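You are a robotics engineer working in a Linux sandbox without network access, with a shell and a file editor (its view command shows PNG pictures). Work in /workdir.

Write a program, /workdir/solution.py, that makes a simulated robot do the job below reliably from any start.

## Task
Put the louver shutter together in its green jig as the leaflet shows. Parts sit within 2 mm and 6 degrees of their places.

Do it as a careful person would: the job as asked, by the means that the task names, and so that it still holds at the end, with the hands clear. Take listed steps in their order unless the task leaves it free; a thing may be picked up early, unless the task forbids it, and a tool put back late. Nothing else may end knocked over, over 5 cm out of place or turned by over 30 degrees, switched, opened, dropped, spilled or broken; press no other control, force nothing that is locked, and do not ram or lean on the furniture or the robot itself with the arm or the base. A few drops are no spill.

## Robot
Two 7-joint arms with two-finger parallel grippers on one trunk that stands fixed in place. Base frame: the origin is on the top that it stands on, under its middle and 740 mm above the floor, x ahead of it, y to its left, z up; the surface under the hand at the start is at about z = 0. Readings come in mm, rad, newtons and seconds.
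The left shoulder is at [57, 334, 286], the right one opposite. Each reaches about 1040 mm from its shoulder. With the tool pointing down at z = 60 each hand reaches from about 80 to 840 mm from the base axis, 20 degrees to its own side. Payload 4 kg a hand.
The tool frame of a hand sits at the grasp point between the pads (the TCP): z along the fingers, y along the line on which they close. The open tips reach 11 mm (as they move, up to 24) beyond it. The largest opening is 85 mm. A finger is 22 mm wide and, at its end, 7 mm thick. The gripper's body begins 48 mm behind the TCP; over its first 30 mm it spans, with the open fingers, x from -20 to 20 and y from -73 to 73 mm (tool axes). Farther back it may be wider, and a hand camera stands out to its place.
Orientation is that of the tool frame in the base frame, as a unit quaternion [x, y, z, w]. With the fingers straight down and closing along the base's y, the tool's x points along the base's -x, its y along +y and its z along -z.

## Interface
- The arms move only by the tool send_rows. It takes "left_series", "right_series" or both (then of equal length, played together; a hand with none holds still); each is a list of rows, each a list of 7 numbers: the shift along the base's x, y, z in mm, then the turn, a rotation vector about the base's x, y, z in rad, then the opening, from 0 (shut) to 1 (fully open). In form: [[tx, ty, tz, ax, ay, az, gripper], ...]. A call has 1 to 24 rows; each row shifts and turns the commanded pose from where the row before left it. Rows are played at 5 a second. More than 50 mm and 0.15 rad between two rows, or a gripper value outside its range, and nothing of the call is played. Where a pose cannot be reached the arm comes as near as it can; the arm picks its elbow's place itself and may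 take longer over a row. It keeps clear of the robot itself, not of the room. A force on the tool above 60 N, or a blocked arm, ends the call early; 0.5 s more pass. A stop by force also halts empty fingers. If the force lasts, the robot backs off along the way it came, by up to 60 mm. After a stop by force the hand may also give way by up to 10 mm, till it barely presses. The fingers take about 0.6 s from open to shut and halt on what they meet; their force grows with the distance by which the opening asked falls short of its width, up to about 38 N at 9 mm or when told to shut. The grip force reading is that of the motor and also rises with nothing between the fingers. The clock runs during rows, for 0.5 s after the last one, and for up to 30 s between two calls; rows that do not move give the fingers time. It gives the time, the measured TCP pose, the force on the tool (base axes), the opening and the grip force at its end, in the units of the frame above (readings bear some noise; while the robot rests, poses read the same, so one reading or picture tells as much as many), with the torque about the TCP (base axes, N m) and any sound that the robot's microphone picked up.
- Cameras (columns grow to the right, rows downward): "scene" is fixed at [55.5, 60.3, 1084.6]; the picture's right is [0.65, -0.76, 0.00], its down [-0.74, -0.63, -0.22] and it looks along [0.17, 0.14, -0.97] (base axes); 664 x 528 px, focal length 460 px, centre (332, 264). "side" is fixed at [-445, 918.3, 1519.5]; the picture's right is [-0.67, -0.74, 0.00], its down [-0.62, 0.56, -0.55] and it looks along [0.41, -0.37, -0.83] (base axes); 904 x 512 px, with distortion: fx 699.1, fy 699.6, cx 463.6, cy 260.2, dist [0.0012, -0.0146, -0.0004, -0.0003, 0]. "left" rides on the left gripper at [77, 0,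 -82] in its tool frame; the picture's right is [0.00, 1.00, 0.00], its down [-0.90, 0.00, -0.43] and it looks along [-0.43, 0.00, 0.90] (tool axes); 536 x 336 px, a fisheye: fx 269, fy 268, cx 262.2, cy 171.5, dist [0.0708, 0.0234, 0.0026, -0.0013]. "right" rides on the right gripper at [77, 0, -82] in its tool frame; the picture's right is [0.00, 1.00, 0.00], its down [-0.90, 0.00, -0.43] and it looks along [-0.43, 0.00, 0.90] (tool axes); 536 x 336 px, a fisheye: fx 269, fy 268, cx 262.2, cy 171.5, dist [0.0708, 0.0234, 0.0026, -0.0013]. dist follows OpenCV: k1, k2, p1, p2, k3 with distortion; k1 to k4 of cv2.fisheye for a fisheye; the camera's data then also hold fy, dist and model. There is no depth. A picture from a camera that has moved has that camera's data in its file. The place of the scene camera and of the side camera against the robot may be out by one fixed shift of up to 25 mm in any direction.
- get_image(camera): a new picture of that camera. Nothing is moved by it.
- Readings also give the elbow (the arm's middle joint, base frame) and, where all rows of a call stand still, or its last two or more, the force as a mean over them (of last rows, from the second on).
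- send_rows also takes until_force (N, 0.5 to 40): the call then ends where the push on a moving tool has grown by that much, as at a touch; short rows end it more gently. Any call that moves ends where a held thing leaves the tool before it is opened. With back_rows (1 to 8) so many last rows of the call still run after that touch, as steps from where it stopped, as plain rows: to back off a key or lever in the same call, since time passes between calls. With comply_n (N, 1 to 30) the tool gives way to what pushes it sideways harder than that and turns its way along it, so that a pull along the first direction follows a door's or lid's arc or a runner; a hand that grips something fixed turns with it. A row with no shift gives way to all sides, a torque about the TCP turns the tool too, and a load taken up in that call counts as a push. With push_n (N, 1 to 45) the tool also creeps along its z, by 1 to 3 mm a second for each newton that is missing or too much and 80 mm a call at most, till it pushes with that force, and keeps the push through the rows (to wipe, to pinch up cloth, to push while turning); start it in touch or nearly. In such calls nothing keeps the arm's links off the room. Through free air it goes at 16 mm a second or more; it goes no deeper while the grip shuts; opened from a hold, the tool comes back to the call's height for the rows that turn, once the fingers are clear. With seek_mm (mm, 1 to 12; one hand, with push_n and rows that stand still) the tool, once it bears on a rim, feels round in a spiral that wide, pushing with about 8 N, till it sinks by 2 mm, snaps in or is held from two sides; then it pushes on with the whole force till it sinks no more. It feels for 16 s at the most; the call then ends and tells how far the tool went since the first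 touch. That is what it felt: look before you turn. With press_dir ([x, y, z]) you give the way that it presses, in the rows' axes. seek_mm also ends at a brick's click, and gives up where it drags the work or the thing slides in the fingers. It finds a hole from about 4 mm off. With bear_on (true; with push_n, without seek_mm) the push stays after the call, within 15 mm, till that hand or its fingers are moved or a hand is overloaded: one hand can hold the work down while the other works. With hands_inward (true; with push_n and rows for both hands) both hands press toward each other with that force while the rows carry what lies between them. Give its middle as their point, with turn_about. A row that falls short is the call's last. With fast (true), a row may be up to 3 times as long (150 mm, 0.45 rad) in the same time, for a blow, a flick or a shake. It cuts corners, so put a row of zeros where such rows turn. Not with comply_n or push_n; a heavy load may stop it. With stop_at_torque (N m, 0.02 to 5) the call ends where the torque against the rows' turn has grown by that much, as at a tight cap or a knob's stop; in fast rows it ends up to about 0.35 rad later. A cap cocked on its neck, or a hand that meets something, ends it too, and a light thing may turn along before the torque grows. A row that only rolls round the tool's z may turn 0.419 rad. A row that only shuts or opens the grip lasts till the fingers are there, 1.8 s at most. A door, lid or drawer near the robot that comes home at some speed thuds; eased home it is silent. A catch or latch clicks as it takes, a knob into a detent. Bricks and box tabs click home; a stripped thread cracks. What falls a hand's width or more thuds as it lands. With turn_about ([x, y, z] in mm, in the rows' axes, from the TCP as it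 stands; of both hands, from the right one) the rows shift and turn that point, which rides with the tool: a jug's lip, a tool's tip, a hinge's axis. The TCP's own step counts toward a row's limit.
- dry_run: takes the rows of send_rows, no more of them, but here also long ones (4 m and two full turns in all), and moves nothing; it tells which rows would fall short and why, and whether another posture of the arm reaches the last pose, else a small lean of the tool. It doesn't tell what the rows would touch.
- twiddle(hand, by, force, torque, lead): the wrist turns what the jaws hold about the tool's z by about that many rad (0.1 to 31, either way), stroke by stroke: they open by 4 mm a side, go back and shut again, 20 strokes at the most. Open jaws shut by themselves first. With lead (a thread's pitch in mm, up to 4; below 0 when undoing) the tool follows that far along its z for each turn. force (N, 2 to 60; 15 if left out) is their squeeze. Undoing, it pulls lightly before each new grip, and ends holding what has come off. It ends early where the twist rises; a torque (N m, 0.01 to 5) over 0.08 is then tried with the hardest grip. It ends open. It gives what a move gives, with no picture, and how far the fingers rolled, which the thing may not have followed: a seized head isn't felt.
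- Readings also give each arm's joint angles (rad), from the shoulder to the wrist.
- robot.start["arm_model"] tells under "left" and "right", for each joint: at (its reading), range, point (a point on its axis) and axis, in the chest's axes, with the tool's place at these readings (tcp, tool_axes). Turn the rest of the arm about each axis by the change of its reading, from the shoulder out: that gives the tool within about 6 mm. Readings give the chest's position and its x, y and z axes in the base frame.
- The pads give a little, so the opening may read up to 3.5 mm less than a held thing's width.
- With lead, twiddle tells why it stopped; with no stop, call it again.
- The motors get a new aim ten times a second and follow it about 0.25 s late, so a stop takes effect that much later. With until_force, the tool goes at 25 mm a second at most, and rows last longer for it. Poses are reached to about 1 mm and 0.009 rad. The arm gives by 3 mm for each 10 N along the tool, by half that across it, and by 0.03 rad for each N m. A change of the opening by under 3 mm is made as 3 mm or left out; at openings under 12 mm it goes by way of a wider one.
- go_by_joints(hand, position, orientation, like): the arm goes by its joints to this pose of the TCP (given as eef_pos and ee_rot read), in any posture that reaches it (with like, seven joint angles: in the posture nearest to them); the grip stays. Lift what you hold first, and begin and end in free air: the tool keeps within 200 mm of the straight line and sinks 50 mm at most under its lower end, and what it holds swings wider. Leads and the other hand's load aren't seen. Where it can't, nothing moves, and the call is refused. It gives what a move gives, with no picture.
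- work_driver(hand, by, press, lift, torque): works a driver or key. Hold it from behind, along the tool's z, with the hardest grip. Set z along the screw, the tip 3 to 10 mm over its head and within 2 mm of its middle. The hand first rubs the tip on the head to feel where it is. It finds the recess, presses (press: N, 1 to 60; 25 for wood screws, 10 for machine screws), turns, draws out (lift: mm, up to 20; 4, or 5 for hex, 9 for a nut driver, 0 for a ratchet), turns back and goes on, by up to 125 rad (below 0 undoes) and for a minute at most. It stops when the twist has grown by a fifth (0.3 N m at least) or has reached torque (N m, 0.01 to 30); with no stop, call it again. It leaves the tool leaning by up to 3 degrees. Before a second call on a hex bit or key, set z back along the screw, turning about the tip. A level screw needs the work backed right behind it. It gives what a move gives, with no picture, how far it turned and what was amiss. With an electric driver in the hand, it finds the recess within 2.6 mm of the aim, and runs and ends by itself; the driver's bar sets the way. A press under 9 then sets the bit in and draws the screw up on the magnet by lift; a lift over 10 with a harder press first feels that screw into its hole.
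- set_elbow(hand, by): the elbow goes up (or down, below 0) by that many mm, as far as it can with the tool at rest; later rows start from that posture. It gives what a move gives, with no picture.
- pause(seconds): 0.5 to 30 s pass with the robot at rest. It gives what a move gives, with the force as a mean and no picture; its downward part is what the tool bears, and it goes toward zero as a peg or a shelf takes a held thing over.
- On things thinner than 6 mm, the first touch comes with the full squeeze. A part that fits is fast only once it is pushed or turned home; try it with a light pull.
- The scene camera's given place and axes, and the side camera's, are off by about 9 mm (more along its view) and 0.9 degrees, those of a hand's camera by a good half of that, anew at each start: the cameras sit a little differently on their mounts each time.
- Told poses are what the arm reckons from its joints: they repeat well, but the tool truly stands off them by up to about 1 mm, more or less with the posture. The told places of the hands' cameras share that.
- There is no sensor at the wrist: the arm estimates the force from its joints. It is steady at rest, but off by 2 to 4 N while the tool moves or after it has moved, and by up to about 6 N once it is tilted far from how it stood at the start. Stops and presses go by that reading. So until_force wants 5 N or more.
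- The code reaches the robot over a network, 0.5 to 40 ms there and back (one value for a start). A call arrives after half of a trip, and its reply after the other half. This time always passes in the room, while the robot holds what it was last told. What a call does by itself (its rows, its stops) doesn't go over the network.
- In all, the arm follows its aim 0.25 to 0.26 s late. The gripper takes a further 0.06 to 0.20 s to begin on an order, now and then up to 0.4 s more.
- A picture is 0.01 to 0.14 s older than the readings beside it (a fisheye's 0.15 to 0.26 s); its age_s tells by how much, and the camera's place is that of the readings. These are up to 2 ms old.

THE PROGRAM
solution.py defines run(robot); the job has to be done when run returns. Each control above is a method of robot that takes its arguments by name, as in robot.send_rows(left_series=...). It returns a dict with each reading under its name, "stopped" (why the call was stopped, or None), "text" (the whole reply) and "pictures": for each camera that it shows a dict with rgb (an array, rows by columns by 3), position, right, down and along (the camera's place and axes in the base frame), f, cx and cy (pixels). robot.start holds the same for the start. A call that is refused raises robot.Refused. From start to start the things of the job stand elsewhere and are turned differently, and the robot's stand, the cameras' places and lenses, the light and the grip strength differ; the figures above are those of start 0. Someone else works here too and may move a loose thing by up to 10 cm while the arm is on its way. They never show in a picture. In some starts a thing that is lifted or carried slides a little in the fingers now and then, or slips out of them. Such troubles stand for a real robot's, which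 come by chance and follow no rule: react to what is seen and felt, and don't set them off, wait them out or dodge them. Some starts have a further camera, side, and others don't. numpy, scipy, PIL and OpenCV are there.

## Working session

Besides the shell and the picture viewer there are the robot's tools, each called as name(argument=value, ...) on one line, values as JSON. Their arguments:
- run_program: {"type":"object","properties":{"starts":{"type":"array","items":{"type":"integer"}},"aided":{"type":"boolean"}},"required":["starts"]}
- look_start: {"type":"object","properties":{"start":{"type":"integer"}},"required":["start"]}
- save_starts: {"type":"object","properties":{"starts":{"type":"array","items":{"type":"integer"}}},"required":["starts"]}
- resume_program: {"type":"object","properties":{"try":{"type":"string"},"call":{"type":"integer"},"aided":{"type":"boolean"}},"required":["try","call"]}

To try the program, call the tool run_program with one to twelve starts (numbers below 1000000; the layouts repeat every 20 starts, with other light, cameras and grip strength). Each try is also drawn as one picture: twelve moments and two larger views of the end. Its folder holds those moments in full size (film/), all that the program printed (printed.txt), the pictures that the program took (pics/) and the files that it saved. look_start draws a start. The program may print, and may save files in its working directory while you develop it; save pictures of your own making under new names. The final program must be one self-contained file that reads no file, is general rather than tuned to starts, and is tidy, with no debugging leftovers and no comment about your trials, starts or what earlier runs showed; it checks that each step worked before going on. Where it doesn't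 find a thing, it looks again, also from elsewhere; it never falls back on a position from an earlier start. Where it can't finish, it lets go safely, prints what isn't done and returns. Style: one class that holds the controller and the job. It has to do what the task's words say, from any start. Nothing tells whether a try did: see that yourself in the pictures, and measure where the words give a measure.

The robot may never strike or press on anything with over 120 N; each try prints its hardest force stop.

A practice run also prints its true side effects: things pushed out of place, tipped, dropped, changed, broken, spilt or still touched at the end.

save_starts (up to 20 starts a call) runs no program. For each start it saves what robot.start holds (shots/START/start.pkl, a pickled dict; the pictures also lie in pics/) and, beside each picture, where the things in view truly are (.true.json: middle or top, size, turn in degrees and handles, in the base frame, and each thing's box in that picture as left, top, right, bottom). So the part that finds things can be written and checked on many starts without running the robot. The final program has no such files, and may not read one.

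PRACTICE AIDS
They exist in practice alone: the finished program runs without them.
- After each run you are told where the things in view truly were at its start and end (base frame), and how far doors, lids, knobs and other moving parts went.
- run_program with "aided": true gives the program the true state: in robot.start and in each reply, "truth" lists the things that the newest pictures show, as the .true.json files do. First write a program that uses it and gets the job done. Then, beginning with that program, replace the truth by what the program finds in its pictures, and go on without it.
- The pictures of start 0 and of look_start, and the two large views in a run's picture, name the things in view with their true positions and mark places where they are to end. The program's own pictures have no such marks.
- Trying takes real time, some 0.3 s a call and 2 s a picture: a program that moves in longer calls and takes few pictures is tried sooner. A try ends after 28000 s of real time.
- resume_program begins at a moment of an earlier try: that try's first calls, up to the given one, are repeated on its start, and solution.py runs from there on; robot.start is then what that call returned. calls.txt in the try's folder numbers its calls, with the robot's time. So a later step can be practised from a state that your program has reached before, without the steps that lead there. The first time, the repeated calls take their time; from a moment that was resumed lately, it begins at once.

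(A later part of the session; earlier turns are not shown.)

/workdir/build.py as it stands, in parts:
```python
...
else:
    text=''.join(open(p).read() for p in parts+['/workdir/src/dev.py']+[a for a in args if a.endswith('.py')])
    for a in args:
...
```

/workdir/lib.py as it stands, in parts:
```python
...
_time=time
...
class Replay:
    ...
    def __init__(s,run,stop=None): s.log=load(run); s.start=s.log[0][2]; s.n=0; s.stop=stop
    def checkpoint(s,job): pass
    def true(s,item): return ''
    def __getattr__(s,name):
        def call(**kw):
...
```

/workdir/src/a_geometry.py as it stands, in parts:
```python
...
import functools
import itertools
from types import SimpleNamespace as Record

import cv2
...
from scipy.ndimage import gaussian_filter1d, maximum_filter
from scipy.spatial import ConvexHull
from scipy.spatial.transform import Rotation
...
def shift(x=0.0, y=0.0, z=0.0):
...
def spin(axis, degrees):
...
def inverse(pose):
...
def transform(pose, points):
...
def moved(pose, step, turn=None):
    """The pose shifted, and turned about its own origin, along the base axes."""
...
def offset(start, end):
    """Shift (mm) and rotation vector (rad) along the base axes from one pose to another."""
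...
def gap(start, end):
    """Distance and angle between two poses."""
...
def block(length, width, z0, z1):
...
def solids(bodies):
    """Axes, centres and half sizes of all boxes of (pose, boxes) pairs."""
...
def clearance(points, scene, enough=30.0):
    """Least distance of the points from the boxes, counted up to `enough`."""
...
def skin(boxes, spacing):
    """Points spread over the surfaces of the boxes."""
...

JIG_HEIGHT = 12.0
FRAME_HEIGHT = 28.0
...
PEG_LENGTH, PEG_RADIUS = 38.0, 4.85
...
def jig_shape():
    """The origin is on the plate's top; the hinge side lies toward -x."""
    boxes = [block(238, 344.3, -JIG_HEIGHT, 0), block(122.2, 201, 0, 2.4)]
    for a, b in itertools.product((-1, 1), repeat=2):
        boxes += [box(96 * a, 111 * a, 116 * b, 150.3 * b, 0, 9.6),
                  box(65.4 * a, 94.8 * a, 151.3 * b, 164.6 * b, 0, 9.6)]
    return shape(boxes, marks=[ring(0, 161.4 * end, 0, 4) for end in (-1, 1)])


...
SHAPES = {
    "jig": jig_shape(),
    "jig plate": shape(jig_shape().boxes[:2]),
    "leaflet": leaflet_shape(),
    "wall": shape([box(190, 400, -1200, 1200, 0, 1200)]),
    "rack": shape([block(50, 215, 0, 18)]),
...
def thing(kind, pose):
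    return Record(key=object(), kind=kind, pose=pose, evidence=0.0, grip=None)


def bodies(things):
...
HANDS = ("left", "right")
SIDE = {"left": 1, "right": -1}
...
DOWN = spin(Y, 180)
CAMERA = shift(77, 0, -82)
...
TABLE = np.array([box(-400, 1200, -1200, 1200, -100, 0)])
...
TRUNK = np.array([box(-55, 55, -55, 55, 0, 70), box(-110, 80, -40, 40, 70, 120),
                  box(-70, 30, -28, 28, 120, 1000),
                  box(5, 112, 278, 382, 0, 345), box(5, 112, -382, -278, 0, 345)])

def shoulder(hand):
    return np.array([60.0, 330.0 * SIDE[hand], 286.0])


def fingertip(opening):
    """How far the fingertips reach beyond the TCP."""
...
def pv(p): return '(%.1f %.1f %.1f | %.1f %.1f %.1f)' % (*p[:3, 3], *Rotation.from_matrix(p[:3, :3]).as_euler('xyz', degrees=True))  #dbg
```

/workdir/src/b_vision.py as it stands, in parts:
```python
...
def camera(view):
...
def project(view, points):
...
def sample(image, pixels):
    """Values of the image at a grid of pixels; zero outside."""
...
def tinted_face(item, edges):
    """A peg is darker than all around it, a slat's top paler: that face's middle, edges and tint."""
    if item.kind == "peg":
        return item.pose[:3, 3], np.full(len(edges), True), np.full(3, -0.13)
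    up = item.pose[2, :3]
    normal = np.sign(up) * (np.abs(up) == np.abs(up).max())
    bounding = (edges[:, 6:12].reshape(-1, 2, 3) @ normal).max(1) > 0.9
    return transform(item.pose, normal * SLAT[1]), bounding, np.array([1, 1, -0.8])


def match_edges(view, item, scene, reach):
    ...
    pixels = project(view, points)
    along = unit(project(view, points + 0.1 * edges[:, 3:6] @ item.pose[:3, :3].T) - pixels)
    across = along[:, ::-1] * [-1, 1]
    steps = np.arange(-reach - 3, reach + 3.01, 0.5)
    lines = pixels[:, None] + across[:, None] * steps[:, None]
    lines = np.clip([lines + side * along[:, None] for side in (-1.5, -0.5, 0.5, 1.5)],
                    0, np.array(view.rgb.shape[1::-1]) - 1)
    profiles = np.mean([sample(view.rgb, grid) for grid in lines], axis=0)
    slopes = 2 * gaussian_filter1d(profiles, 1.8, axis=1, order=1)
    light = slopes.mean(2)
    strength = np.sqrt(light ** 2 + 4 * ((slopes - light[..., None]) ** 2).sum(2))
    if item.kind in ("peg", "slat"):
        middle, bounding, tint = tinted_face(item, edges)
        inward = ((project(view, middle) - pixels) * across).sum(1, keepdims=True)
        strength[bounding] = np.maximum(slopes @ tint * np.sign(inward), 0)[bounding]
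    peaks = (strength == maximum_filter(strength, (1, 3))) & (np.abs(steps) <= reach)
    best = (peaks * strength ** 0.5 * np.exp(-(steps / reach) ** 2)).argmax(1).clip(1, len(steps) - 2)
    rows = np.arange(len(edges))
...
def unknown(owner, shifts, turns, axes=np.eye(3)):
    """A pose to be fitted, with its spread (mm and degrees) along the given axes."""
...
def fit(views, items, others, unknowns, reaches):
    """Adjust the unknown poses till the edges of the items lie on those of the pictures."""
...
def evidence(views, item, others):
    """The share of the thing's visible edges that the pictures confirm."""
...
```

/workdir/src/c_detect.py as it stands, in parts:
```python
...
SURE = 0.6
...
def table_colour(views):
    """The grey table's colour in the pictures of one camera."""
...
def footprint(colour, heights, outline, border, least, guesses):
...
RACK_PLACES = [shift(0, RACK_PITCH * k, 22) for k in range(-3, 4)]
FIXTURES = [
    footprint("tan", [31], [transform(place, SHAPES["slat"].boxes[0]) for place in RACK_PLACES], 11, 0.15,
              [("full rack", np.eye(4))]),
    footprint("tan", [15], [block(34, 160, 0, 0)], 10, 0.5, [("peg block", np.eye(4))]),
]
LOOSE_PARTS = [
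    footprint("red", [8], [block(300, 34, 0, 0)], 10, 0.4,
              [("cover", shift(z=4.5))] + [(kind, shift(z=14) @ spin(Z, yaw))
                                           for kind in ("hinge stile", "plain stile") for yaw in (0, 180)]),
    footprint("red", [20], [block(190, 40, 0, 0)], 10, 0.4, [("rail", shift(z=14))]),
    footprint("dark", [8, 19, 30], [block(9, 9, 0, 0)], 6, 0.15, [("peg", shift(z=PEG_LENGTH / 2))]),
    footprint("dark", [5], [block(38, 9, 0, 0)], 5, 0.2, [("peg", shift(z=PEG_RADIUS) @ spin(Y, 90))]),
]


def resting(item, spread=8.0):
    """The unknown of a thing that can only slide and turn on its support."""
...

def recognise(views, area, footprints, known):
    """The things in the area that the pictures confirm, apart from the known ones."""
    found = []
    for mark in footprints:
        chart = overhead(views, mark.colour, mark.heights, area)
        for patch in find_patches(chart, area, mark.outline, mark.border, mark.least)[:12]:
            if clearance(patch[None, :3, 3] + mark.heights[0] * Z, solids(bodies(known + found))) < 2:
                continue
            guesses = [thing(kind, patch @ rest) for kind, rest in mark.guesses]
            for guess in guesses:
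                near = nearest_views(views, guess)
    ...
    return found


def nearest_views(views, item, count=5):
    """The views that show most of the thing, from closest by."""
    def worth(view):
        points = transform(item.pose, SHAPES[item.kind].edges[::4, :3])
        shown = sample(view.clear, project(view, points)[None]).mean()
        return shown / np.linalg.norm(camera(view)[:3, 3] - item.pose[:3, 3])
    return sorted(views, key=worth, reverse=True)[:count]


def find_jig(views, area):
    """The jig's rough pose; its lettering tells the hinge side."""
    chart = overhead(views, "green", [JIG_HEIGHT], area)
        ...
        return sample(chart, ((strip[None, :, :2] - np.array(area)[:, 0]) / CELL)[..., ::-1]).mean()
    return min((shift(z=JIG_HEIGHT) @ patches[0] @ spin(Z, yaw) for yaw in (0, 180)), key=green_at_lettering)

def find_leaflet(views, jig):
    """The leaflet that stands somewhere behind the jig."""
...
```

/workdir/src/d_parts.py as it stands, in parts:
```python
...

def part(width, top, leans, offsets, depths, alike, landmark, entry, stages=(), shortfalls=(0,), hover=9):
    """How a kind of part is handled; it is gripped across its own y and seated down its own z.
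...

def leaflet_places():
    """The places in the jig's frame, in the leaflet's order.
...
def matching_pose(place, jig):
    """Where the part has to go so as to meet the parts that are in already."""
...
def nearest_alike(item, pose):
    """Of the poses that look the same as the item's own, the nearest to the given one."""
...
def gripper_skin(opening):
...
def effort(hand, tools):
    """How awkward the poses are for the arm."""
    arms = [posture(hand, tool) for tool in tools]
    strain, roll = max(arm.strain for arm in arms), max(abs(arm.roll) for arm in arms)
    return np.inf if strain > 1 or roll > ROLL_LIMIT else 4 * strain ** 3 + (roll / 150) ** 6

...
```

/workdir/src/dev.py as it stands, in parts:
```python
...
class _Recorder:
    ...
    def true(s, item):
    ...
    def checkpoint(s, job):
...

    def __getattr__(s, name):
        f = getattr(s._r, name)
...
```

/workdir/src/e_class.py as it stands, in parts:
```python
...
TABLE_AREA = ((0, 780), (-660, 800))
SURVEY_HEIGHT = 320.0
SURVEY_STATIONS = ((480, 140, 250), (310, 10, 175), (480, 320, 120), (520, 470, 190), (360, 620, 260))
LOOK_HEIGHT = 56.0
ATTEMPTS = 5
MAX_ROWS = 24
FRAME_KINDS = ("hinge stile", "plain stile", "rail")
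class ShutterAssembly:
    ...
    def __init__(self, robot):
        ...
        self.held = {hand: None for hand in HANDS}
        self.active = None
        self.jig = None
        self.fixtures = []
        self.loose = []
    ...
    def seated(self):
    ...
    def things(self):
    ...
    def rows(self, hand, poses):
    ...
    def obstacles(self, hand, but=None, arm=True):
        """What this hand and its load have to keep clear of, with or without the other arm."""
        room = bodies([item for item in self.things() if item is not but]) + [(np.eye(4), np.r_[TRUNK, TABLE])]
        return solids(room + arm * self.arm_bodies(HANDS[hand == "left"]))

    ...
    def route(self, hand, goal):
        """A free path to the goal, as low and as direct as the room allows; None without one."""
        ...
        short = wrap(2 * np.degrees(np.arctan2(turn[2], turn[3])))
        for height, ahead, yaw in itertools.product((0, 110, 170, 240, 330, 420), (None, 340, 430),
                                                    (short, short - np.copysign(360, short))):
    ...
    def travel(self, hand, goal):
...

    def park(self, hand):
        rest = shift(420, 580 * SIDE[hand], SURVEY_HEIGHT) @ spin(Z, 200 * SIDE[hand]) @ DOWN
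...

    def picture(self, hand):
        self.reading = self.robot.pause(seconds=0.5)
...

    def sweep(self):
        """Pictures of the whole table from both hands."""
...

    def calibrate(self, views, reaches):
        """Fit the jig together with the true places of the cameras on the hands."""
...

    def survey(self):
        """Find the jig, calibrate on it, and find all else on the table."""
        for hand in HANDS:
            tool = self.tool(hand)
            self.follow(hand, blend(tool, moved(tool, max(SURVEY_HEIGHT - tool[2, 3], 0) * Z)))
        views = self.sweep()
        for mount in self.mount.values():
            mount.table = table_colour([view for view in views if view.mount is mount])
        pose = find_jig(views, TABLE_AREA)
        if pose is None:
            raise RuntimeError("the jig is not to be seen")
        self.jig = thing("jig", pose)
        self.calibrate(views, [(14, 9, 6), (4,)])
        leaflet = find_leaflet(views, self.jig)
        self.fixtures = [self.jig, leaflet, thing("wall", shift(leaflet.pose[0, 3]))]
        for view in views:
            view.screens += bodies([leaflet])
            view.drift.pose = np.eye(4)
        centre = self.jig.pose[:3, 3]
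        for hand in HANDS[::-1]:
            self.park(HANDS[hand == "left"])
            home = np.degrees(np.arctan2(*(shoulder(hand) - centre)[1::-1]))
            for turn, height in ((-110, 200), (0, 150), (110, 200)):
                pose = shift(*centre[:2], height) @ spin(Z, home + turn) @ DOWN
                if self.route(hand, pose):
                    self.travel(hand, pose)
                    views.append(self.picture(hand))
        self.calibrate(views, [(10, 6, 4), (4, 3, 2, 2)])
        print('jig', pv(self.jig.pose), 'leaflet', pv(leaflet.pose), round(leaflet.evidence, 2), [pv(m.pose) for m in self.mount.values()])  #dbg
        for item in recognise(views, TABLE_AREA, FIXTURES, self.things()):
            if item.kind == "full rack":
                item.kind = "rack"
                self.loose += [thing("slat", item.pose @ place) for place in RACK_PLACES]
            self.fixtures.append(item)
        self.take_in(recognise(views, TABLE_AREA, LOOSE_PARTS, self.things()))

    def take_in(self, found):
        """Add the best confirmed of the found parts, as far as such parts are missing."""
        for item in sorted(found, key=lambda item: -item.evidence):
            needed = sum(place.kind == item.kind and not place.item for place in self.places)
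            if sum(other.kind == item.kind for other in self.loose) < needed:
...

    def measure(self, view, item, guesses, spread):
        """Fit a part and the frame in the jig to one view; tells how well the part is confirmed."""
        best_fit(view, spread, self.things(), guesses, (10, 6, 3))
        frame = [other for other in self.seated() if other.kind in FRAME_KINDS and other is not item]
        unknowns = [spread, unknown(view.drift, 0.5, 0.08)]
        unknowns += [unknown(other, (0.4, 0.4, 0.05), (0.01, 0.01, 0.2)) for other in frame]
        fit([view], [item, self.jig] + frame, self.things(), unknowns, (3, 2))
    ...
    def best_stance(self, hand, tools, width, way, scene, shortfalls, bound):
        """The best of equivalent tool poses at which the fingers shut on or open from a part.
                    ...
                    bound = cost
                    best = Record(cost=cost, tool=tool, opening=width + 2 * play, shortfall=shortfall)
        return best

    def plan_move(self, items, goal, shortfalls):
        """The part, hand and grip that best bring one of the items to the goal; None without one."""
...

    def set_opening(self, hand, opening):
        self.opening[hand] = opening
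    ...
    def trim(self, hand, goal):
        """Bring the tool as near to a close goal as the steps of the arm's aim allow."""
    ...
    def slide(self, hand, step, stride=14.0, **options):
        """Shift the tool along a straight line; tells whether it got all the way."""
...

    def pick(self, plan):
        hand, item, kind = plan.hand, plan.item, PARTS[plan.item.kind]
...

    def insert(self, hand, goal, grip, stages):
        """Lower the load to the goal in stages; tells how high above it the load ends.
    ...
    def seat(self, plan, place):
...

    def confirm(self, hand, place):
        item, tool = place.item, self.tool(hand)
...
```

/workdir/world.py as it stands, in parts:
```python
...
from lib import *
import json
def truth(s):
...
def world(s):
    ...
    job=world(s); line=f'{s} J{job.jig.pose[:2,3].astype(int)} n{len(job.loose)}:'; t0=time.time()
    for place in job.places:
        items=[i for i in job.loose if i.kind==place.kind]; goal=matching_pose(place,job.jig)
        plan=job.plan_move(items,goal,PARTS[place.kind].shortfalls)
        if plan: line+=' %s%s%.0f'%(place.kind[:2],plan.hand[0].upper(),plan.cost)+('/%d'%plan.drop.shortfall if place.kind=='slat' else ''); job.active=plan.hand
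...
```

```bash
cd /workdir && cp -r src /tmp/src_v1 && python3 - <<'E'
import re
def sub(path,old,new,count=1):
    t=open(path).read(); assert old in t,(path,old); open(path,'w').write(t.replace(old,new,count))
# ---- vision: contrast relative to the local brightness
sub('src/b_vision.py','''    slopes = 2 * gaussian_filter1d(profiles, 1.8, axis=1, order=1)
''','''    gain = np.clip(140 / (profiles.mean((1, 2), keepdims=True) + 25), 0.9, 2.2)
    slopes = 2 * gain * gaussian_filter1d(profiles, 1.8, axis=1, order=1)
''')
sub('src/b_vision.py','np.full(3, -0.13)','np.full(3, -0.18)')
sub('src/a_geometry.py','''    return Record(key=object(), kind=kind, pose=pose, evidence=0.0, grip=None)''','''    return Record(key=object(), kind=kind, pose=pose, evidence=0.0, grip=None, width=None)''')
sub('src/c_detect.py','''def nearest_views(views, item, count=5):
    """The views that show most of the thing, from closest by."""
    def worth(view):
        points = transform(item.pose, SHAPES[item.kind].edges[::4, :3])
        shown = sample(view.clear, project(view, points)[None]).mean()
        return shown / np.linalg.norm(camera(view)[:3, 3] - item.pose[:3, 3])
''','''def shown(view, item):
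    """The share of the thing that lies in the clear part of the picture."""
    points = transform(item.pose, SHAPES[item.kind].edges[::4, :3])
    return sample(view.clear, project(view, points)[None]).mean()


def nearest_views(views, item, count=5):
    """The views that show most of the thing, from closest by."""
    def worth(view):
        return shown(view, item) / np.linalg.norm(camera(view)[:3, 3] - item.pose[:3, 3])
''')
sub('src/c_detect.py','''    footprint("dark", [5], [block(38, 9, 0, 0)], 5, 0.2, [("peg", shift(z=PEG_RADIUS) @ spin(Y, 90))]),
''','''    footprint("dark", [5], [block(38, 9, 0, 0)], 5, 0.2, [("peg", shift(z=PEG_RADIUS) @ spin(Y, 90))]),
    footprint("tan", [31], [block(137, 6, 0, 0)], 8, 0.15, [("slat", shift(z=22))]),
    footprint("tan", [22], [block(137, 6, 0, 0)], 8, 0.15, [("slat", shift(z=13))]),
    footprint("tan", [5], [block(137, 26, 0, 0)], 8, 0.4, [("slat", shift(z=2.9) @ spin(X, 90))]),
''')
sub('src/c_detect.py','''def recognise(views, area, footprints, known):
    """The things in the area that the pictures confirm, apart from the known ones."""
    found = []
    for mark in footprints:
''','''def recognise(views, area, footprints, kinds, known):
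    """The things of these kinds in the area that the pictures confirm, apart from the known ones."""
    found = []
    for mark in footprints:
        if not any(kind in kinds for kind, _ in mark.guesses):
            continue
''')
t=open('src/d_parts.py').read()
a=t.index('def part('); b=t.index('def leaflet_places')
t=t[:a]+'''def grips_on(face, width, top, leans, offsets, depths, landmark=0):
    """Grips across the y of a frame in the part, from above its z; each choice is listed best first.

    The landmark is the x of a feature that the camera has to see while the part is held.
    """
    grips = []
    for flip, lean, (a, along), (d, depth) in itertools.product((0, 180), leans, enumerate(offsets), enumerate(depths)):
        tips = shift(along, 0, top - depth + 11 * abs(np.sin(np.radians(lean))))
        tool = tips @ spin(Z, flip) @ DOWN @ spin(Y, lean) @ shift(z=-fingertip(width))
        marks = transform(inverse(tool @ CAMERA), np.array([[-landmark, 0, top], [landmark, 0, top]]))
        angles = np.degrees(np.arctan2(-marks[:, 0], marks[:, 2]))
        if not landmark or ((angles > -3) & (angles < 30)).any():
            grips.append(Record(tool=face @ tool, width=width, cost=((lean - leans[0]) / 20) ** 2 + 0.15 * a + 0.6 * d))
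    return grips


def part(grips, alike, rests, entry, stages=(), shortfalls=(0,), hover=9):
    """How a kind of part is handled; it is seated down its own z.

    alike: turns that leave it unchanged; rests: poses in which it is put on the table; entry:
    height over its place where it begins to engage; stages: see `insert`; shortfalls: heights
    over its place at which it may be let go; hover: height over the entry for the last look.
    """
    return Record(grips=sorted(grips, key=lambda grip: grip.cost), alike=alike, rests=rests,
                  entry=entry, stages=stages, shortfalls=shortfalls, hover=hover)


UPRIGHT = np.eye(4)
LEANS = (0, -12, 12, -24, 24, -36, 36)
BOTH_WAYS = [UPRIGHT, spin(Z, 180)]
ANY_WAY = BOTH_WAYS + [spin(X, 180), spin(Y, 180)]
STILE = part(grips_on(UPRIGHT, 34, 14, LEANS, (0, -15, 15, -30, 30, -45, 45), (22, 15, 9), 55),
             [UPRIGHT], [shift(z=14)], 10)
PARTS = {
    "hinge stile": STILE,
    "plain stile": STILE,
    "rail": part(grips_on(UPRIGHT, 40, 14, LEANS, (0, -12, 12, -25, 25, -40, 40), (20, 14, 9), 84),
                 BOTH_WAYS, [shift(z=14)], 14, [(-0.7, 1.5, 3, 14), (1.4, 1.5, 3, 8)]),
    "cover": part(grips_on(UPRIGHT, 34, 4.5, LEANS, (-45, 45, -55, 55, -70, 70, -85, 85), (7,), 136),
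                  ANY_WAY, [shift(z=4.5)], 10),
    "slat": part(grips_on(UPRIGHT, 5.6, 13, (-9, -14, -20, -26), (0,), (13, 10, 8)),
                 ANY_WAY, [shift(z=13)], 31, [(-0.6, -0.3, 3, 31), (1.1, -0.3, 3, 22)], (4, 9, 14, 17, 20, 22), 16),
    "peg": part(grips_on(UPRIGHT, 9.7, 19, (0, -15, 15, -30, 30, -45, 45), (0, -4, 4), (15, 12))
                + grips_on(spin(Y, 90), 9.7, PEG_RADIUS, (0, -20, 20), (0,), (8,)),
                [spin(X, flip) @ spin(Z, yaw) for flip in (0, 180) for yaw in range(0, 360, 15)],
                [shift(z=19), shift(z=PEG_RADIUS) @ spin(Y, 90)], FRAME_HEIGHT - 3, (), (3, 6, 9), 30),
}


'''+t[b:]
t=t.replace('''    """How awkward the poses are for the arm."""
''','''    """How awkward the poses are for the arm."""
    if tools[0][2, 2] > -0.6:
        return np.inf
''')
open('src/d_parts.py','w').write(t)

E='src/e_class.py'
sub(E,'ATTEMPTS = 5\n','ATTEMPTS = 6\nUSUAL_JOINTS = [0.0, 0.3, 0.0, 1.5, 0.0, 1.4]\n')
sub(E,'''        self.active = None
''','''        self.active = None
        self.sweeps = 0
''')
sub(E,'(0, 110, 170, 240, 330, 420)','(90, 125, 170, 240, 330, 420)')
t=open(E).read()
a=t.index('    def park(');  b=t.index('    def picture(')
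t=t[:a]+'''    def rise(self, hand, height):
        """Take the tool straight up, and the arm out of a posture that leans backward."""
        self.slide(hand, max(height - self.tool(hand)[2, 3], 0) * Z, 25.0)
        joints = self.reading[hand + "_joint angles"]
        if joints[1] < 0:
            self.slide(hand, max(SURVEY_HEIGHT - self.tool(hand)[2, 3], 0) * Z, 25.0)
            self.reading = self.robot.go_by_joints(hand=hand, position=list(self.reading[hand + "_eef_pos"]),
                                                   orientation=list(self.reading[hand + "_ee_rot"]),
                                                   like=USUAL_JOINTS + [joints[6]])
            print('  unflipped', np.degrees(self.reading[hand + '_joint angles']).round())  #dbg

    def park(self, hand):
        rest = shift(420, 580 * SIDE[hand], SURVEY_HEIGHT) @ spin(Z, 200 * SIDE[hand]) @ DOWN
        if gap(self.tool(hand), rest)[0] > 120:
            self.travel(hand, rest)

    def take_over(self, hand):
        self.park(other(hand))
        self.active = hand

    # ------------------------------------------------------------ looking

'''+t[b:]
a=t.index('    def sweep(');  b=t.index('    def calibrate(')
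t=t[:a]+'''    def pictures_from(self, hand, poses):
        """A picture from each of the tool poses that the hand can get to."""
        views = []
        for pose in poses:
            if effort(hand, [pose]) < np.inf:
                self.take_over(hand)
                if self.route(hand, pose):
                    self.travel(hand, pose)
                    views.append(self.picture(hand))
        return views

    def sweep(self):
        """Pictures of the whole table from both hands, each time from somewhat other places."""
        dx, dy, turn = SWEEP_CHANGES[self.sweeps % len(SWEEP_CHANGES)]
        self.sweeps += 1
        return [view for hand in HANDS for view in self.pictures_from(
            hand, [shift(x + dx, (y + dy) * SIDE[hand], SURVEY_HEIGHT) @ spin(Z, (yaw + turn) * SIDE[hand]) @ DOWN
                   for x, y, yaw in SURVEY_STATIONS])]

    def look_round(self, hand, centre):
        """Close pictures of a point on the table from three sides."""
        home = np.degrees(np.arctan2(*(shoulder(hand) - centre)[1::-1]))
        poses = []
        for turn, height in ((-110, 200), (0, 150), (110, 200)):
            choices = [shift(*centre[:2], height) @ spin(Z, home) @ spin(Y, lean) @ spin(Z, turn) @ DOWN
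                       for lean in (0, -15, 15, -30, 30)]
            poses += [pose for pose in choices if effort(hand, [pose]) < 4][:1]
        return self.pictures_from(hand, poses)

'''+t[b:]
a=t.index('    def survey(');  b=t.index('    def measure(')
t=t[:a]+'''    def survey(self):
        """Find the jig, calibrate on it, and find all else on the table."""
        for hand in HANDS:
            self.rise(hand, SURVEY_HEIGHT)
        views = []
        for _ in SWEEP_CHANGES:
            views += self.sweep()
            for mount in self.mount.values():
                mount.table = table_colour([view for view in views if view.mount is mount])
            self.jig = find_jig(views, TABLE_AREA)
            if self.jig:
                break
        else:
            raise RuntimeError("the jig is not to be seen")
        self.calibrate(views, [(14, 9, 6), (4,)])
        leaflet = find_leaflet(views, self.jig)
        self.fixtures = [self.jig, leaflet, thing("wall", shift(leaflet.pose[0, 3]))]
        for view in views:
            view.screens += bodies([leaflet])
            view.drift.pose = np.eye(4)
        for hand in HANDS[::-1]:
            views += self.look_round(hand, self.jig.pose[:3, 3])
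        self.calibrate(views, [(10, 6, 4), (4, 3, 2, 2)])
        print('jig', pv(self.jig.pose), 'leaflet', pv(leaflet.pose), round(leaflet.evidence, 2), [pv(m.pose) for m in self.mount.values()])  #dbg
        self.take_stock(views, TABLE_AREA)
        if self.missing():
            self.take_stock(views + self.sweep(), TABLE_AREA)

    def missing(self):
        """The kinds of the parts that are still needed but have no known place, one for each."""
        needed = Counter(place.kind for place in self.places if not place.item)
        return needed - Counter(item.kind for item in self.loose + [*filter(None, self.held.values())])

    def take_stock(self, views, area):
        """Forget the loose parts that are gone from their places, and look for the missing ones."""
        for item in list(self.loose):
            near = [view for view in nearest_views(views, item) if shown(view, item) > 0.7]
            if len(near) > 1:
                fit(near, [item], self.things(), [resting(item, 1.5)], (3, 2))
                if evidence(near, item, self.things()) < 0.5:
                    print('  gone', item.kind, pv(item.pose), round(evidence(near, item, self.things()), 2))  #dbg
                    self.loose.remove(item)
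        unseen = {"rack", "peg block"} - {item.kind for item in self.fixtures}
        for item in recognise(views, area, FIXTURES, unseen | {"full " + kind for kind in unseen}, self.things()):
            if item.kind == "full rack":
                item.kind = "rack"
                self.loose += [thing("slat", item.pose @ place) for place in RACK_PLACES]
            self.fixtures.append(item)
        found = recognise(views, area, LOOSE_PARTS, self.missing(), self.things())
        for item in sorted(found, key=lambda item: -item.evidence):
            print('  found', item.kind, pv(item.pose), round(item.evidence, 2), item.kind in self.missing())  #dbg
            if item.kind in self.missing():
                self.loose.append(item)

    def search(self, centre):
        """Take stock round the point, and of the whole table if parts are missing after that."""
        views = []
        for hand in sorted(HANDS, key=lambda hand: hand != self.active):
            views += self.look_round(hand, centre)
            if len(views) > 1:
                self.take_stock(views, [(middle - 280, middle + 280) for middle in centre[:2]])
                if not self.missing():
                    return
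        self.take_stock(views + self.sweep(), TABLE_AREA)

'''+t[b:]
a=t.index('    def plan_move(');  b=t.index('    def set_opening(')
t=t[:a]+'''    def plan_move(self, items, goal, way, shortfalls=(0,), bound=40.0):
        """The part, hand and grip that best bring one of the items to the goal; None without one."""
        best = None
        for item, hand in itertools.product(items, HANDS):
            kind, scene = PARTS[item.kind], self.obstacles(hand, but=item, arm=False)
            change = 0.3 * (hand != self.active)
            for grip in kind.grips:
                spare = bound - grip.cost - change - 0.2
                if spare <= 0:
                    break
                pick = self.best_stance(hand, [item.pose @ turn @ grip.tool for turn in kind.alike],
                                        grip.width, Z, scene, (0,), spare)
                drop = pick and self.best_stance(hand, [goal @ turn @ grip.tool for turn in kind.alike],
                                                 grip.width, way, scene, shortfalls, spare - pick.cost)
                if drop:
                    bound = grip.cost + change + pick.cost + drop.cost
                    best = Record(item=item, hand=hand, pick=pick, drop=drop, cost=bound)
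        return best

    def free_spots(self, item, near):
        """Poses on the bare table, among the other things, with room round the part; the best first."""
        table = Delaunay([other.pose[:2, 3] for other in self.things() if other.kind != "wall"])
        scene = solids(bodies([other for other in self.things() if other is not item]) + [(UPRIGHT, TRUNK)])
        points, rated = skin(SHAPES[item.kind].boxes, 20), []
        for x, y in itertools.product(range(200, 560, 45), range(-540, 660, 45)):
            if table.find_simplex([x, y]) >= 0:
                for yaw, rest in itertools.product(range(0, 360, 30), PARTS[item.kind].rests):
                    pose = shift(x, y) @ spin(Z, yaw) @ rest
                    room = clearance(transform(pose, points), scene, 40)
                    if room > 12:
                        rated.append((np.hypot(x - 380, y - near[1]) + 8 * (40 - room), pose))
        return [pose for _, pose in sorted(rated, key=lambda pair: pair[0])]

    def plan_detour(self, items, goal, shortfalls, bound):
        """The first leg of the best way to the goal over a free spot; None without one below the bound."""
        best = None
        for item in items:
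            for spot in self.free_spots(item, (item.pose[:3, 3] + goal[:3, 3]) / 2)[:DETOUR_SPOTS]:
                stand_in = thing(item.kind, spot)
                stand_in.key = item.key
                second = self.plan_move([stand_in], goal, goal[:3, 2], shortfalls, bound)
                first = second and self.plan_move([item], spot, Z, bound=bound - second.cost)
                if first:
                    best, bound = first, first.cost + second.cost
        return best

    # ------------------------------------------------------------ handling a part

'''+t[b:]
t=t.replace('best = Record(cost=cost, tool=tool, opening=width + 2 * play, shortfall=shortfall)','best = Record(cost=cost, tool=tool, width=width, opening=width + 2 * play, shortfall=shortfall)')
t=t.replace('room = bodies([item for item in self.things() if item is not but]) + [(np.eye(4), np.r_[TRUNK, TABLE])]','room = bodies([item for item in self.things() if not but or item.key is not but.key])\n        room.append((UPRIGHT, np.r_[TRUNK, TABLE]))')
a=t.index('    def pick(');  b=t.index('    def insert(')
t=t[:a]+'''    def holds(self, hand, width):
        return max(width - 4.5, 1.2) < self.reading[hand + "_width"] < width + 2

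    def pick(self, plan, least_evidence):
        hand, item = plan.hand, plan.item
        grip = inverse(item.pose) @ plan.pick.tool
        rise = LOOK_HEIGHT - transform(plan.pick.tool, gripper_skin(plan.pick.opening))[:, 2].min()
        self.take_over(hand)
        self.opening[hand] = plan.pick.opening + 20
        self.travel(hand, moved(plan.pick.tool, rise * Z))
        view = self.picture(hand)
        before = item.pose  #dbg
        fit([view], [item], self.things(), [resting(item, 3)], (10, 6, 3, 2))
        seen = evidence([view], item, self.things())
        print('  look', round(seen, 2), pv(item.pose), 'moved', offset(before, item.pose)[:3].round(1), self.robot.true(item))  #dbg
        self.loose.remove(item)
        if seen < least_evidence:
            raise RuntimeError(f"the {item.kind} is not where it was")
        goal = item.pose @ grip
        self.opening[hand] = plan.pick.opening
        self.trim(hand, moved(goal, (self.tool(hand)[2, 3] - goal[2, 3]) * Z))
        self.slide(hand, (goal[2, 3] - self.tool(hand)[2, 3]) * Z, 5.0, until_force=10)
        if gap(self.tool(hand), goal)[0] > 3:
            raise RuntimeError(f"the fingers met something beside the {item.kind}")
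        self.set_opening(hand, 0.0)
        print('  gripped', self.reading[hand + '_width'], self.reading[hand + '_grip_force'], self.reading[hand + '_ft_force'], pv(inverse(goal) @ self.tool(hand)))  #dbg
        if not self.holds(hand, plan.pick.width):
            self.set_opening(hand, plan.pick.opening)
            raise RuntimeError(f"the fingers did not get the {item.kind}")
        item.grip, item.width = inverse(grip), plan.pick.width
        self.held[hand] = item
        if not self.slide(hand, (rise + 5) * Z):
            raise RuntimeError(f"the {item.kind} did not come up: {self.reading['stopped']}")

    def put_down(self, hand, stance):
        """Set the load on the table and leave it there."""
        item = self.held[hand]
        self.travel(hand, moved(stance.tool, 45 * Z))
        self.slide(hand, -25 * Z, 5.0, until_force=8)
        self.slide(hand, (stance.tool[2, 3] - 1.5 - self.tool(hand)[2, 3]) * Z, 2.0, until_force=8)
        self.set_opening(hand, stance.opening)
        item.pose, self.held[hand] = stance.tool @ item.grip, None
        self.loose.append(item)
        self.slide(hand, 50 * Z)

    def put_aside(self, hand):
        item = self.held[hand]
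        scene = self.obstacles(hand, arm=False)
        for spot in self.free_spots(item, self.tool(hand)[:3, 3]):
            tools = [spot @ turn @ inverse(item.grip) for turn in PARTS[item.kind].alike]
            stance = self.best_stance(hand, tools, item.width, Z, scene, (0,), 6.0)
            if stance and self.route(hand, moved(stance.tool, 45 * Z)):
                return self.put_down(hand, stance)
        raise RuntimeError(f"there is no room for the {item.kind}")

    def measure_load(self, hand):
        """Find how the part sits in the fingers."""
        item, view, tool = self.held[hand], self.picture(hand), self.tool(hand)
        if not self.holds(hand, item.width):
            raise RuntimeError(f"the {item.kind} slipped out of the hand")
        for scale in (1, 2.5):
            guesses = [tool @ shift(x * scale, 0, z * scale) @ spin(Y, pivot * scale) @ item.grip
                       for x, z in ((0, 0), (0, 4), (4, 0), (-4, 0)) for pivot in (0, -4, 4, -8, 8)]
            item.pose = guesses[0]
            spread = unknown(item, (2 * scale, 1, 3 * scale), (1, 3 * scale, 1), tool[:3, :3])
            seen = self.measure(view, item, guesses, spread)
            print('  in hand', round(seen, 2), pv(inverse(item.grip) @ inverse(tool) @ item.pose), self.reading[hand + '_width'], self.robot.true(item))  #dbg
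            if seen > 0.45:
                item.grip = inverse(tool) @ item.pose
                return

'''+t[b:]
a=t.index('    def confirm(')
t=t[:a]+'''    def standing_height(self, hand, place):
        """Look at a seated part; tells how high it stands over its place, or None if it is not there."""
        item, tool, goal = place.item, self.tool(hand), matching_pose(place, self.jig)
        upright = Rotation.align_vectors([-Z], [tool[:3, 2]])[0].as_rotvec()
        stations = [moved(tool, (100 - tool[2, 3]) * Z, share * upright) for share in (1, 0.5, 0)]
        self.travel(hand, next((pose for pose in stations if effort(hand, [pose]) < np.inf), stations[-1]))
        guesses = [moved(item.pose, rise * goal[:3, 2]) for rise in np.arange(0, PARTS[place.kind].entry, 2.5)]
        seen = self.measure(self.picture(hand), item, guesses, unknown(item, (1, 1, 8), (1, 1, 1), goal[:3, :3]))
        print('  confirm', round(seen, 2), pv(inverse(self.jig.pose @ place.pose) @ nearest_alike(item, self.jig.pose @ place.pose)), self.robot.true(item))  #dbg
        return (inverse(goal) @ item.pose)[2, 3] if seen > 0.35 else None

    def confirm(self, hand, place):
        height = self.standing_height(hand, place)
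        if height is None or height > 3:
            place.item = None
            raise RuntimeError("it is not in its place")

    # ------------------------------------------------------------ the job

    def bring(self, place, least_evidence):
        """Take a part to the place, over a free spot if no one grip serves at both ends."""
        goal, shortfalls = matching_pose(place, self.jig), PARTS[place.kind].shortfalls
        for _ in range(3):
            items = [item for item in self.loose if item.kind == place.kind]
            if not items:
                raise RuntimeError(f"no {place.kind} is to be seen")
            t0 = _time.process_time()  #dbg
            direct = self.plan_move(items, goal, goal[:3, 2], shortfalls)
            plan = direct or self.plan_detour(items, goal, shortfalls, 40.0)
            if not plan:
                break
            print(place.name, 'call', self.robot.n, plan.hand, 'direct' if plan is direct else 'DETOUR to ' + pv(plan.drop.tool), 'cost %.1f %.1f %.1f' % (plan.cost, plan.pick.cost, plan.drop.cost), 'grip', pv(inverse(plan.item.pose) @ plan.pick.tool), plan.pick.opening, plan.drop.opening, plan.drop.shortfall, 'cpu %.1f' % (_time.process_time() - t0))  #dbg
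            self.pick(plan, least_evidence)
            if plan is direct:
                self.seat(plan, place)
                return self.confirm(plan.hand, place)
            self.put_down(plan.hand, plan.drop)
        raise RuntimeError("there is no way to bring it")

    def free_hands(self):
        """Put down what is held, and lift the hands clear of the work."""
        for hand, item in self.held.items():
            if item:
                self.set_opening(hand, 0.0)
                if not self.holds(hand, item.width):
                    self.held[hand] = None
            self.rise(hand, 110)
            if self.held[hand]:
                self.put_aside(hand)

    def fill(self, place):
        """Get a part into the place; after a mishap, take stock where it happened and try again."""
        mishap = None
        for _ in range(ATTEMPTS):
            try:
                if mishap is not None:
                    self.free_hands()
                    self.search(mishap)
                return self.bring(place, SURE if mishap is None else 0.4)
            except (RuntimeError, self.robot.Refused) as trouble:
                print(f"{place.name}: {trouble}")
                self.robot.mishap(self)  #dbg
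                mishap = self.tool(self.active)[:3, 3]
        raise RuntimeError(f"{place.name} could not be put in")

    def run(self):
        try:
            self.survey()
            for place in self.places:
                if place.item: continue  #dbg
                self.robot.checkpoint(self)  #dbg
                self.fill(place)
        except (RuntimeError, self.robot.Refused) as trouble:
            print(f"Giving up: {trouble}.")
        try:
            self.free_hands()
            for hand in HANDS:
                self.park(hand)
        except (RuntimeError, self.robot.Refused) as trouble:
            print(f"The hands are not parked: {trouble}.")
        empty = [place.name for place in self.places if not place.item]
        print("Not done: " + ", ".join(empty) if empty else "The shutter is together.")
'''
t=t.replace('''        """Find the jig, calibrate on it, and find all else on the table."""
''','''        """Find the jig, calibrate on it, and find all else on the table."""
        if self.jig: return  #dbg
''')
t=t.replace('HANDS[hand == "left"]','other(hand)')
t=t.replace('LOOK_HEIGHT = 56.0\n','SWEEP_CHANGES = ((0, 0, 0), (-30, 60, -35), (20, -70, 35))\nLOOK_HEIGHT = 56.0\nDETOUR_SPOTS = 40\n')
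t=t.replace('frame = [other for other in self.seated() if other.kind in FRAME_KINDS and other is not item]','frame = [bar for bar in self.seated() if bar.kind in FRAME_KINDS and bar is not item]')
t=t.replace('[unknown(other, (0.4, 0.4, 0.05), (0.01, 0.01, 0.2)) for other in frame]','[unknown(bar, (0.4, 0.4, 0.05), (0.01, 0.01, 0.2)) for bar in frame]')
t=t.replace('[other.pose[:2, 3] for other in self.things() if other.kind != "wall"]','[known.pose[:2, 3] for known in self.things() if known.kind != "wall"]')
t=t.replace('[other for other in self.things() if other is not item]','[known for known in self.things() if known is not item]')
open(E,'w').write(t)
sub('src/a_geometry.py','def shoulder(hand):','''def other(hand):
    return HANDS[hand == "left"]


def shoulder(hand):''')
sub('src/a_geometry.py','import itertools\n','import itertools\nfrom collections import Counter\n')
sub('src/a_geometry.py','import ConvexHull','import ConvexHull, Delaunay')
sub('src/c_detect.py','''    return min((shift(z=JIG_HEIGHT) @ patches[0] @ spin(Z, yaw) for yaw in (0, 180)), key=green_at_lettering)''','''    return thing("jig", min((shift(z=JIG_HEIGHT) @ patches[0] @ spin(Z, yaw) for yaw in (0, 180)),
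                            key=green_at_lettering))''')
sub('src/c_detect.py','''"""The jig's rough pose; its lettering tells the hinge side."""''','''"""The jig, roughly placed, or None; its lettering tells the hinge side."""''')
sub('src/dev.py','''    def __getattr__''','''    def mishap(s, job):
        s.checkpoint(job); kinds = set(job.missing()) | {i.kind for i in job.held.values() if i}
        print('   MISHAP at call', s.n, job.active, pv(job.tool(job.active)), kinds)

    def __getattr__''')
sub('lib.py','    def checkpoint(s,job): pass\n','    def checkpoint(s,job): pass\n    def mishap(s,job): pass\n')
t=open('world.py').read()
t=t.replace('plan=job.plan_move(items,goal,PARTS[place.kind].shortfalls)','''plan=job.plan_move(items,goal,goal[:3,2],PARTS[place.kind].shortfalls)
        if not plan:
            plan=job.plan_detour(items,goal,PARTS[place.kind].shortfalls,40)
            if plan:
                plan.item.pose=plan.drop.tool@inverse(plan.pick.tool)@plan.item.pose; line+=' [%s%.0f %s]'%(plan.hand[0].upper(),plan.cost,pv(plan.item.pose))
                plan=job.plan_move(items,goal,goal[:3,2],PARTS[place.kind].shortfalls)''')
open('world.py','w').write(t)
E
(OMP_NUM_THREADS=1 python3 world.py 0 1 4 > /tmp/w1 2>&1 & OMP_NUM_THREADS=1 python3 world.py 9 12 10 > /tmp/w2 2>&1; wait); cat /tmp/w1 /tmp/w2
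```

```text
0 J[237 220] n17: hi-- plL6 raL2 raL1 peR2 peR0 peL1 peL1 slL0/4 slL0/4 slL0/4 slL0/4 slL0/4 slL1/9 slL7/22 coL1 coL2 7s
1 J[337 170] n17: hi-- plL1 raL1 raR0 peR1 peR0 peL1 peL0 slL0/4 slL0/4 slL0/4 slL0/4 slL0/4 slL1/9 slL7/22 coL1 coL1 4s
4 J[287 120] n17: hiR4 plL3 raR1 raR1 peR0 peL1 peL1 peL9 slL0/4 slL0/4 slL0/4 slL0/4 slL0/4 slL1/9 slL7/22 coL1 coL1 4s
9 J[337 170] n17: hi-- plL2 raL1 raR0 peR1 peR0 peL1 peR2 slR0/4 slL0/4 slL0/4 slL0/4 slL0/4 slL1/9 slL7/22 coL0 coL1 7s
12 J[337 220] n17: [L9 (380.0 450.0 14.0 | 0.0 0.0 0.0)] hiL2 plL2 raL0 raL1 peL1 peR1 peL1 pe-- slL0/4 slL0/4 slL0/4 slL0/4 slL0/4 slL1/9 slL7/22 coL1 coL1 89s
10 J[337  20] n17: hiR1 plL2 raR1 raR1 peR0 peL1 peL0 peL9 slL0/4 slL0/4 slL0/4 slR1/4 slR0/4 slR1/14 slR7/22 coL1 coL1 5s
```

```bash
cd /workdir && cat > /tmp/d.py <<'E'
import sys; sys.path.insert(0,'/workdir')
from world import *
for s in map(int,sys.argv[1:]):
    job=world(s); place=job.places[0]; it=[i for i in job.loose if i.kind==place.kind][0]; goal=matching_pose(place,job.jig)
    spots=job.free_spots(it,it.pose[:3,3]); print(s,pv(it.pose),len(spots), sorted({(int(p[0,3]),int(p[1,3])) for p in spots}))
    for name,p,way in (('pick',it.pose,Z),('drop',goal,Z)):
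      for h in HANDS:
        sc=job.obstacles(h,but=it,arm=False); rows=[]
        for g in STILE.grips:
            st=job.best_stance(h,[p@g.tool],34,Z,sc,(0,),40)
            if st: rows.append((round(st.cost+g.cost,1),pv(g.tool)))
        print('  ',name,h,len(rows),sorted(rows)[:3])
E
python3 /tmp/d.py 0 1 9
```

```text
0 (204.7 450.3 14.0 | 0.0 0.0 174.0) 4 [(245, 450), (290, 450)]
   pick left 25 [(np.float64(1.7), '(-9.4 0.0 17.7 | 180.0 24.0 180.0)'), (np.float64(2.2), '(-24.4 0.0 24.7 | 180.0 24.0 180.0)'), (np.float64(2.3), '(-9.4 0.0 24.7 | 180.0 24.0 180.0)')]
   pick right 0 []
   drop left 15 [(np.float64(3.5), '(24.4 -0.0 24.7 | 180.0 24.0 -0.0)'), (np.float64(3.6), '(-1.3 -0.0 17.3 | 180.0 36.0 -0.0)'), (np.float64(3.8), '(13.7 -0.0 24.3 | 180.0 36.0 -0.0)')]
   drop right 6 [(np.float64(1.0), '(4.8 0.0 17.0 | 180.0 -12.0 180.0)'), (np.float64(1.4), '(4.8 0.0 24.0 | 180.0 -12.0 180.0)'), (np.float64(1.6), '(19.8 0.0 17.0 | 180.0 -12.0 180.0)')]
1 (379.1 395.3 14.0 | 0.0 0.0 -178.0) 8 [(290, 405), (290, 450), (335, 405), (380, 405)]
   pick left 41 [(np.float64(0.4), '(-4.8 0.0 17.0 | 180.0 12.0 180.0)'), (np.float64(0.5), '(-19.8 0.0 17.0 | 180.0 12.0 180.0)'), (np.float64(0.7), '(10.2 0.0 17.0 | 180.0 12.0 180.0)')]
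   pick right 0 []
   drop left 45 [(np.float64(1.2), '(19.8 -0.0 17.0 | 180.0 12.0 -0.0)'), (np.float64(1.2), '(4.8 -0.0 17.0 | 180.0 12.0 -0.0)'), (np.float64(1.5), '(4.8 -0.0 24.0 | 180.0 12.0 -0.0)')]
   drop right 74 [(np.float64(0.1), '(-0.0 0.0 15.2 | 180.0 0.0 180.0)'), (np.float64(0.2), '(-15.0 0.0 15.2 | 180.0 0.0 180.0)'), (np.float64(0.4), '(-4.8 0.0 17.0 | 180.0 12.0 180.0)')]
9 (338.1 382.3 14.0 | 0.0 0.0 -178.0) 6 [(290, 405), (335, 405), (380, 405)]
   pick left 34 [(np.float64(0.5), '(-4.8 0.0 17.0 | 180.0 12.0 180.0)'), (np.float64(0.6), '(-19.8 0.0 17.0 | 180.0 12.0 180.0)'), (np.float64(1.0), '(-4.8 0.0 24.0 | 180.0 12.0 180.0)')]
   pick right 7 [(np.float64(7.6), '(-16.3 -0.0 17.3 | 180.0 36.0 -0.0)'), (np.float64(7.6), '(-16.3 0.0 17.3 | 180.0 -36.0 180.0)'), (np.float64(8.1), '(-31.3 -0.0 17.3 | 180.0 36.0 -0.0)')]
   drop left 45 [(np.float64(1.2), '(19.8 -0.0 17.0 | 180.0 12.0 -0.0)'), (np.float64(1.2), '(4.8 -0.0 17.0 | 180.0 12.0 -0.0)'), (np.float64(1.5), '(4.8 -0.0 24.0 | 180.0 12.0 -0.0)')]
   drop right 74 [(np.float64(0.1), '(-0.0 0.0 15.2 | 180.0 0.0 180.0)'), (np.float64(0.2), '(-15.0 0.0 15.2 | 180.0 0.0 180.0)'), (np.float64(0.4), '(-4.8 0.0 17.0 | 180.0 12.0 180.0)')]
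```

View /workdir/start0/pics/000_scene.png

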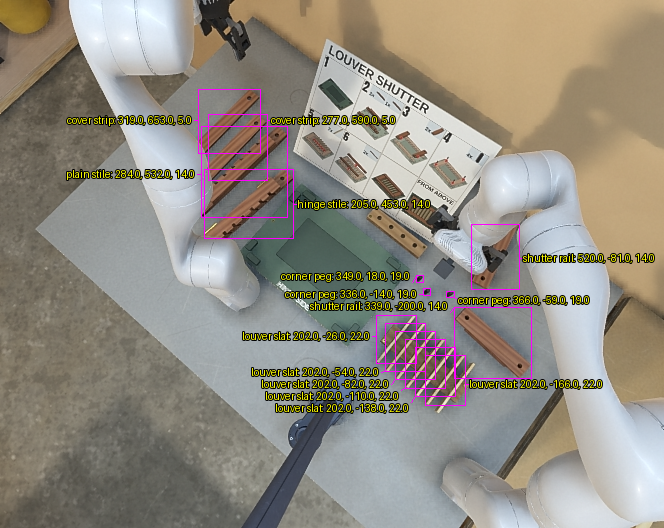

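```bash
cd /workdir && python3 - <<'E'
E='src/e_class.py'
t=open(E).read()
a=t.index('    def free_spots(');  b=t.index('    def plan_detour(')
t=t[:a]+'''    def free_spots(self, item, near):
        """Poses with room round the part, among the things on the table or in the empty jig; the nearest first."""
        table = Delaunay([known.pose[:2, 3] for known in self.things() if known.kind != "wall"])
        grounds = [shift(*point) for point in itertools.product(range(200, 560, 45), range(-540, 660, 45))
                   if table.find_simplex(point) >= 0]
        if item.kind in FRAME_KINDS:
            grounds += [self.jig.pose @ shift(x, y, JIG_PAD) for x in (-25, 25) for y in (-50, 0, 50)]
        grounds.sort(key=lambda ground: np.hypot(ground[0, 3] - 380, ground[1, 3] - near[1]))
        scene = solids(bodies([known for known in self.things() if known is not item]) + [(UPRIGHT, TRUNK)])
        points = skin(SHAPES[item.kind].boxes, 15)
        for ground, yaw, rest in itertools.product(grounds, range(0, 360, 30), PARTS[item.kind].rests):
            pose = ground @ spin(Z, yaw) @ rest
            if clearance(transform(pose, points) + 20 * Z, scene) > 19:
                yield pose

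'''+t[b:]
t=t.replace('for spot in self.free_spots(item, (item.pose[:3, 3] + goal[:3, 3]) / 2)[:DETOUR_SPOTS]:','for spot in itertools.islice(self.free_spots(item, (item.pose + goal)[:3, 3] / 2), DETOUR_SPOTS):')
t=t.replace('DETOUR_SPOTS = 40','DETOUR_SPOTS = 60')
open(E,'w').write(t)
t=open('src/a_geometry.py').read()
t=t.replace('JIG_HEIGHT = 12.0','JIG_HEIGHT, JIG_PAD = 12.0, 2.4').replace('block(122.2, 201, 0, 2.4)','block(122.2, 201, 0, JIG_PAD)')
open('src/a_geometry.py','w').write(t)
E
sed -i 's/for place in job.places:/for place in job.places[:int(os.environ.get("N",17))]:/; s/^import json/import json,os/' world.py
N=1 OMP_NUM_THREADS=1 python3 world.py 0 1 9 12; python3 - <<'E'
from world import *
job=world(12)
for t in truth(12):
    if 'peg' in t['name'] or 'rail' in t['name']: print(t)
for t in job.fixtures: print(t.kind,pv(t.pose))
it=[i for i in job.loose if i.kind=='peg' and i.pose[2,3]<8][0]
for h in HANDS:
    sc=job.obstacles(h,but=it,arm=False); rows=[]
    for g in PARTS['peg'].grips:
        st=job.best_stance(h,[it.pose@u@g.tool for u in PARTS['peg'].alike],9.7,Z,sc,(0,),40)
        if st: rows.append((round(st.cost+g.cost,1),pv(g.tool)))
    print(h,len(rows),sorted(rows)[:5])
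E
```

```text
0 J[237 220] n17: [L2 (262.0 220.0 28.4 | 0.0 0.0 -150.0)] hiR1 3s
1 J[337 170] n17: [L1 (362.0 220.0 28.4 | 0.0 0.0 180.0)] hiR0 1s
9 J[337 170] n17: [L1 (362.0 220.0 28.4 | 0.0 0.0 180.0)] hiR0 1s
12 J[337 220] n17: [L1 (312.0 220.0 28.4 | 0.0 0.0 150.0)] hiR0 1s
{'name': 'shutter rail', 'centre': [431.0, -93.0, 14.0], 'size': [40.0, 190.0, 28.0], 'yaw': -7.0, 'tilt': 0, 'foot_top_z': [0.0, 28.0], 'box': [487, 144, 535, 182]}
{'name': 'shutter rail', 'centre': [504.0, -110.0, 14.0], 'size': [40.0, 190.0, 28.0], 'yaw': 0.0, 'tilt': 0, 'foot_top_z': [0.0, 28.0], 'box': [467, 136, 509, 173]}
{'name': 'corner peg', 'centre': [469.0, 185.0, 5.0], 'size': [10.0, 10.0, 38.0], 'yaw': 31.0, 'tilt': 90, 'foot_top_z': [-2.0, 12.0], 'box': [449, 212, 454, 223]}
{'name': 'corner peg', 'centre': [574.0, -62.0, 19.0], 'size': [10.0, 10.0, 38.0], 'yaw': 64.0, 'tilt': 0, 'foot_top_z': [0.0, 38.0], 'box': [455, 149, 459, 163]}
{'name': 'corner peg', 'centre': [494.0, 299.0, 19.0], 'size': [10.0, 10.0, 38.0], 'yaw': 81.0, 'tilt': 0, 'foot_top_z': [0.0, 38.0], 'box': [413, 228, 419, 245]}
{'name': 'corner peg', 'centre': [512.0, 27.0, 19.0], 'size': [10.0, 10.0, 38.0], 'yaw': 116.0, 'tilt': 0, 'foot_top_z': [0.0, 38.0], 'box': [462, 169, 466, 182]}
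jig (337.0 220.0 12.0 | 0.0 0.0 0.0)
leaflet (551.0 220.0 6.0 | 0.0 30.0 0.0)
wall (551.0 0.0 0.0 | 0.0 0.0 0.0)
rack (302.0 -110.0 0.0 | 0.0 0.0 0.0)
peg block (507.0 130.0 0.0 | 0.0 0.0 0.0)
left 0 []
right 0 []
```

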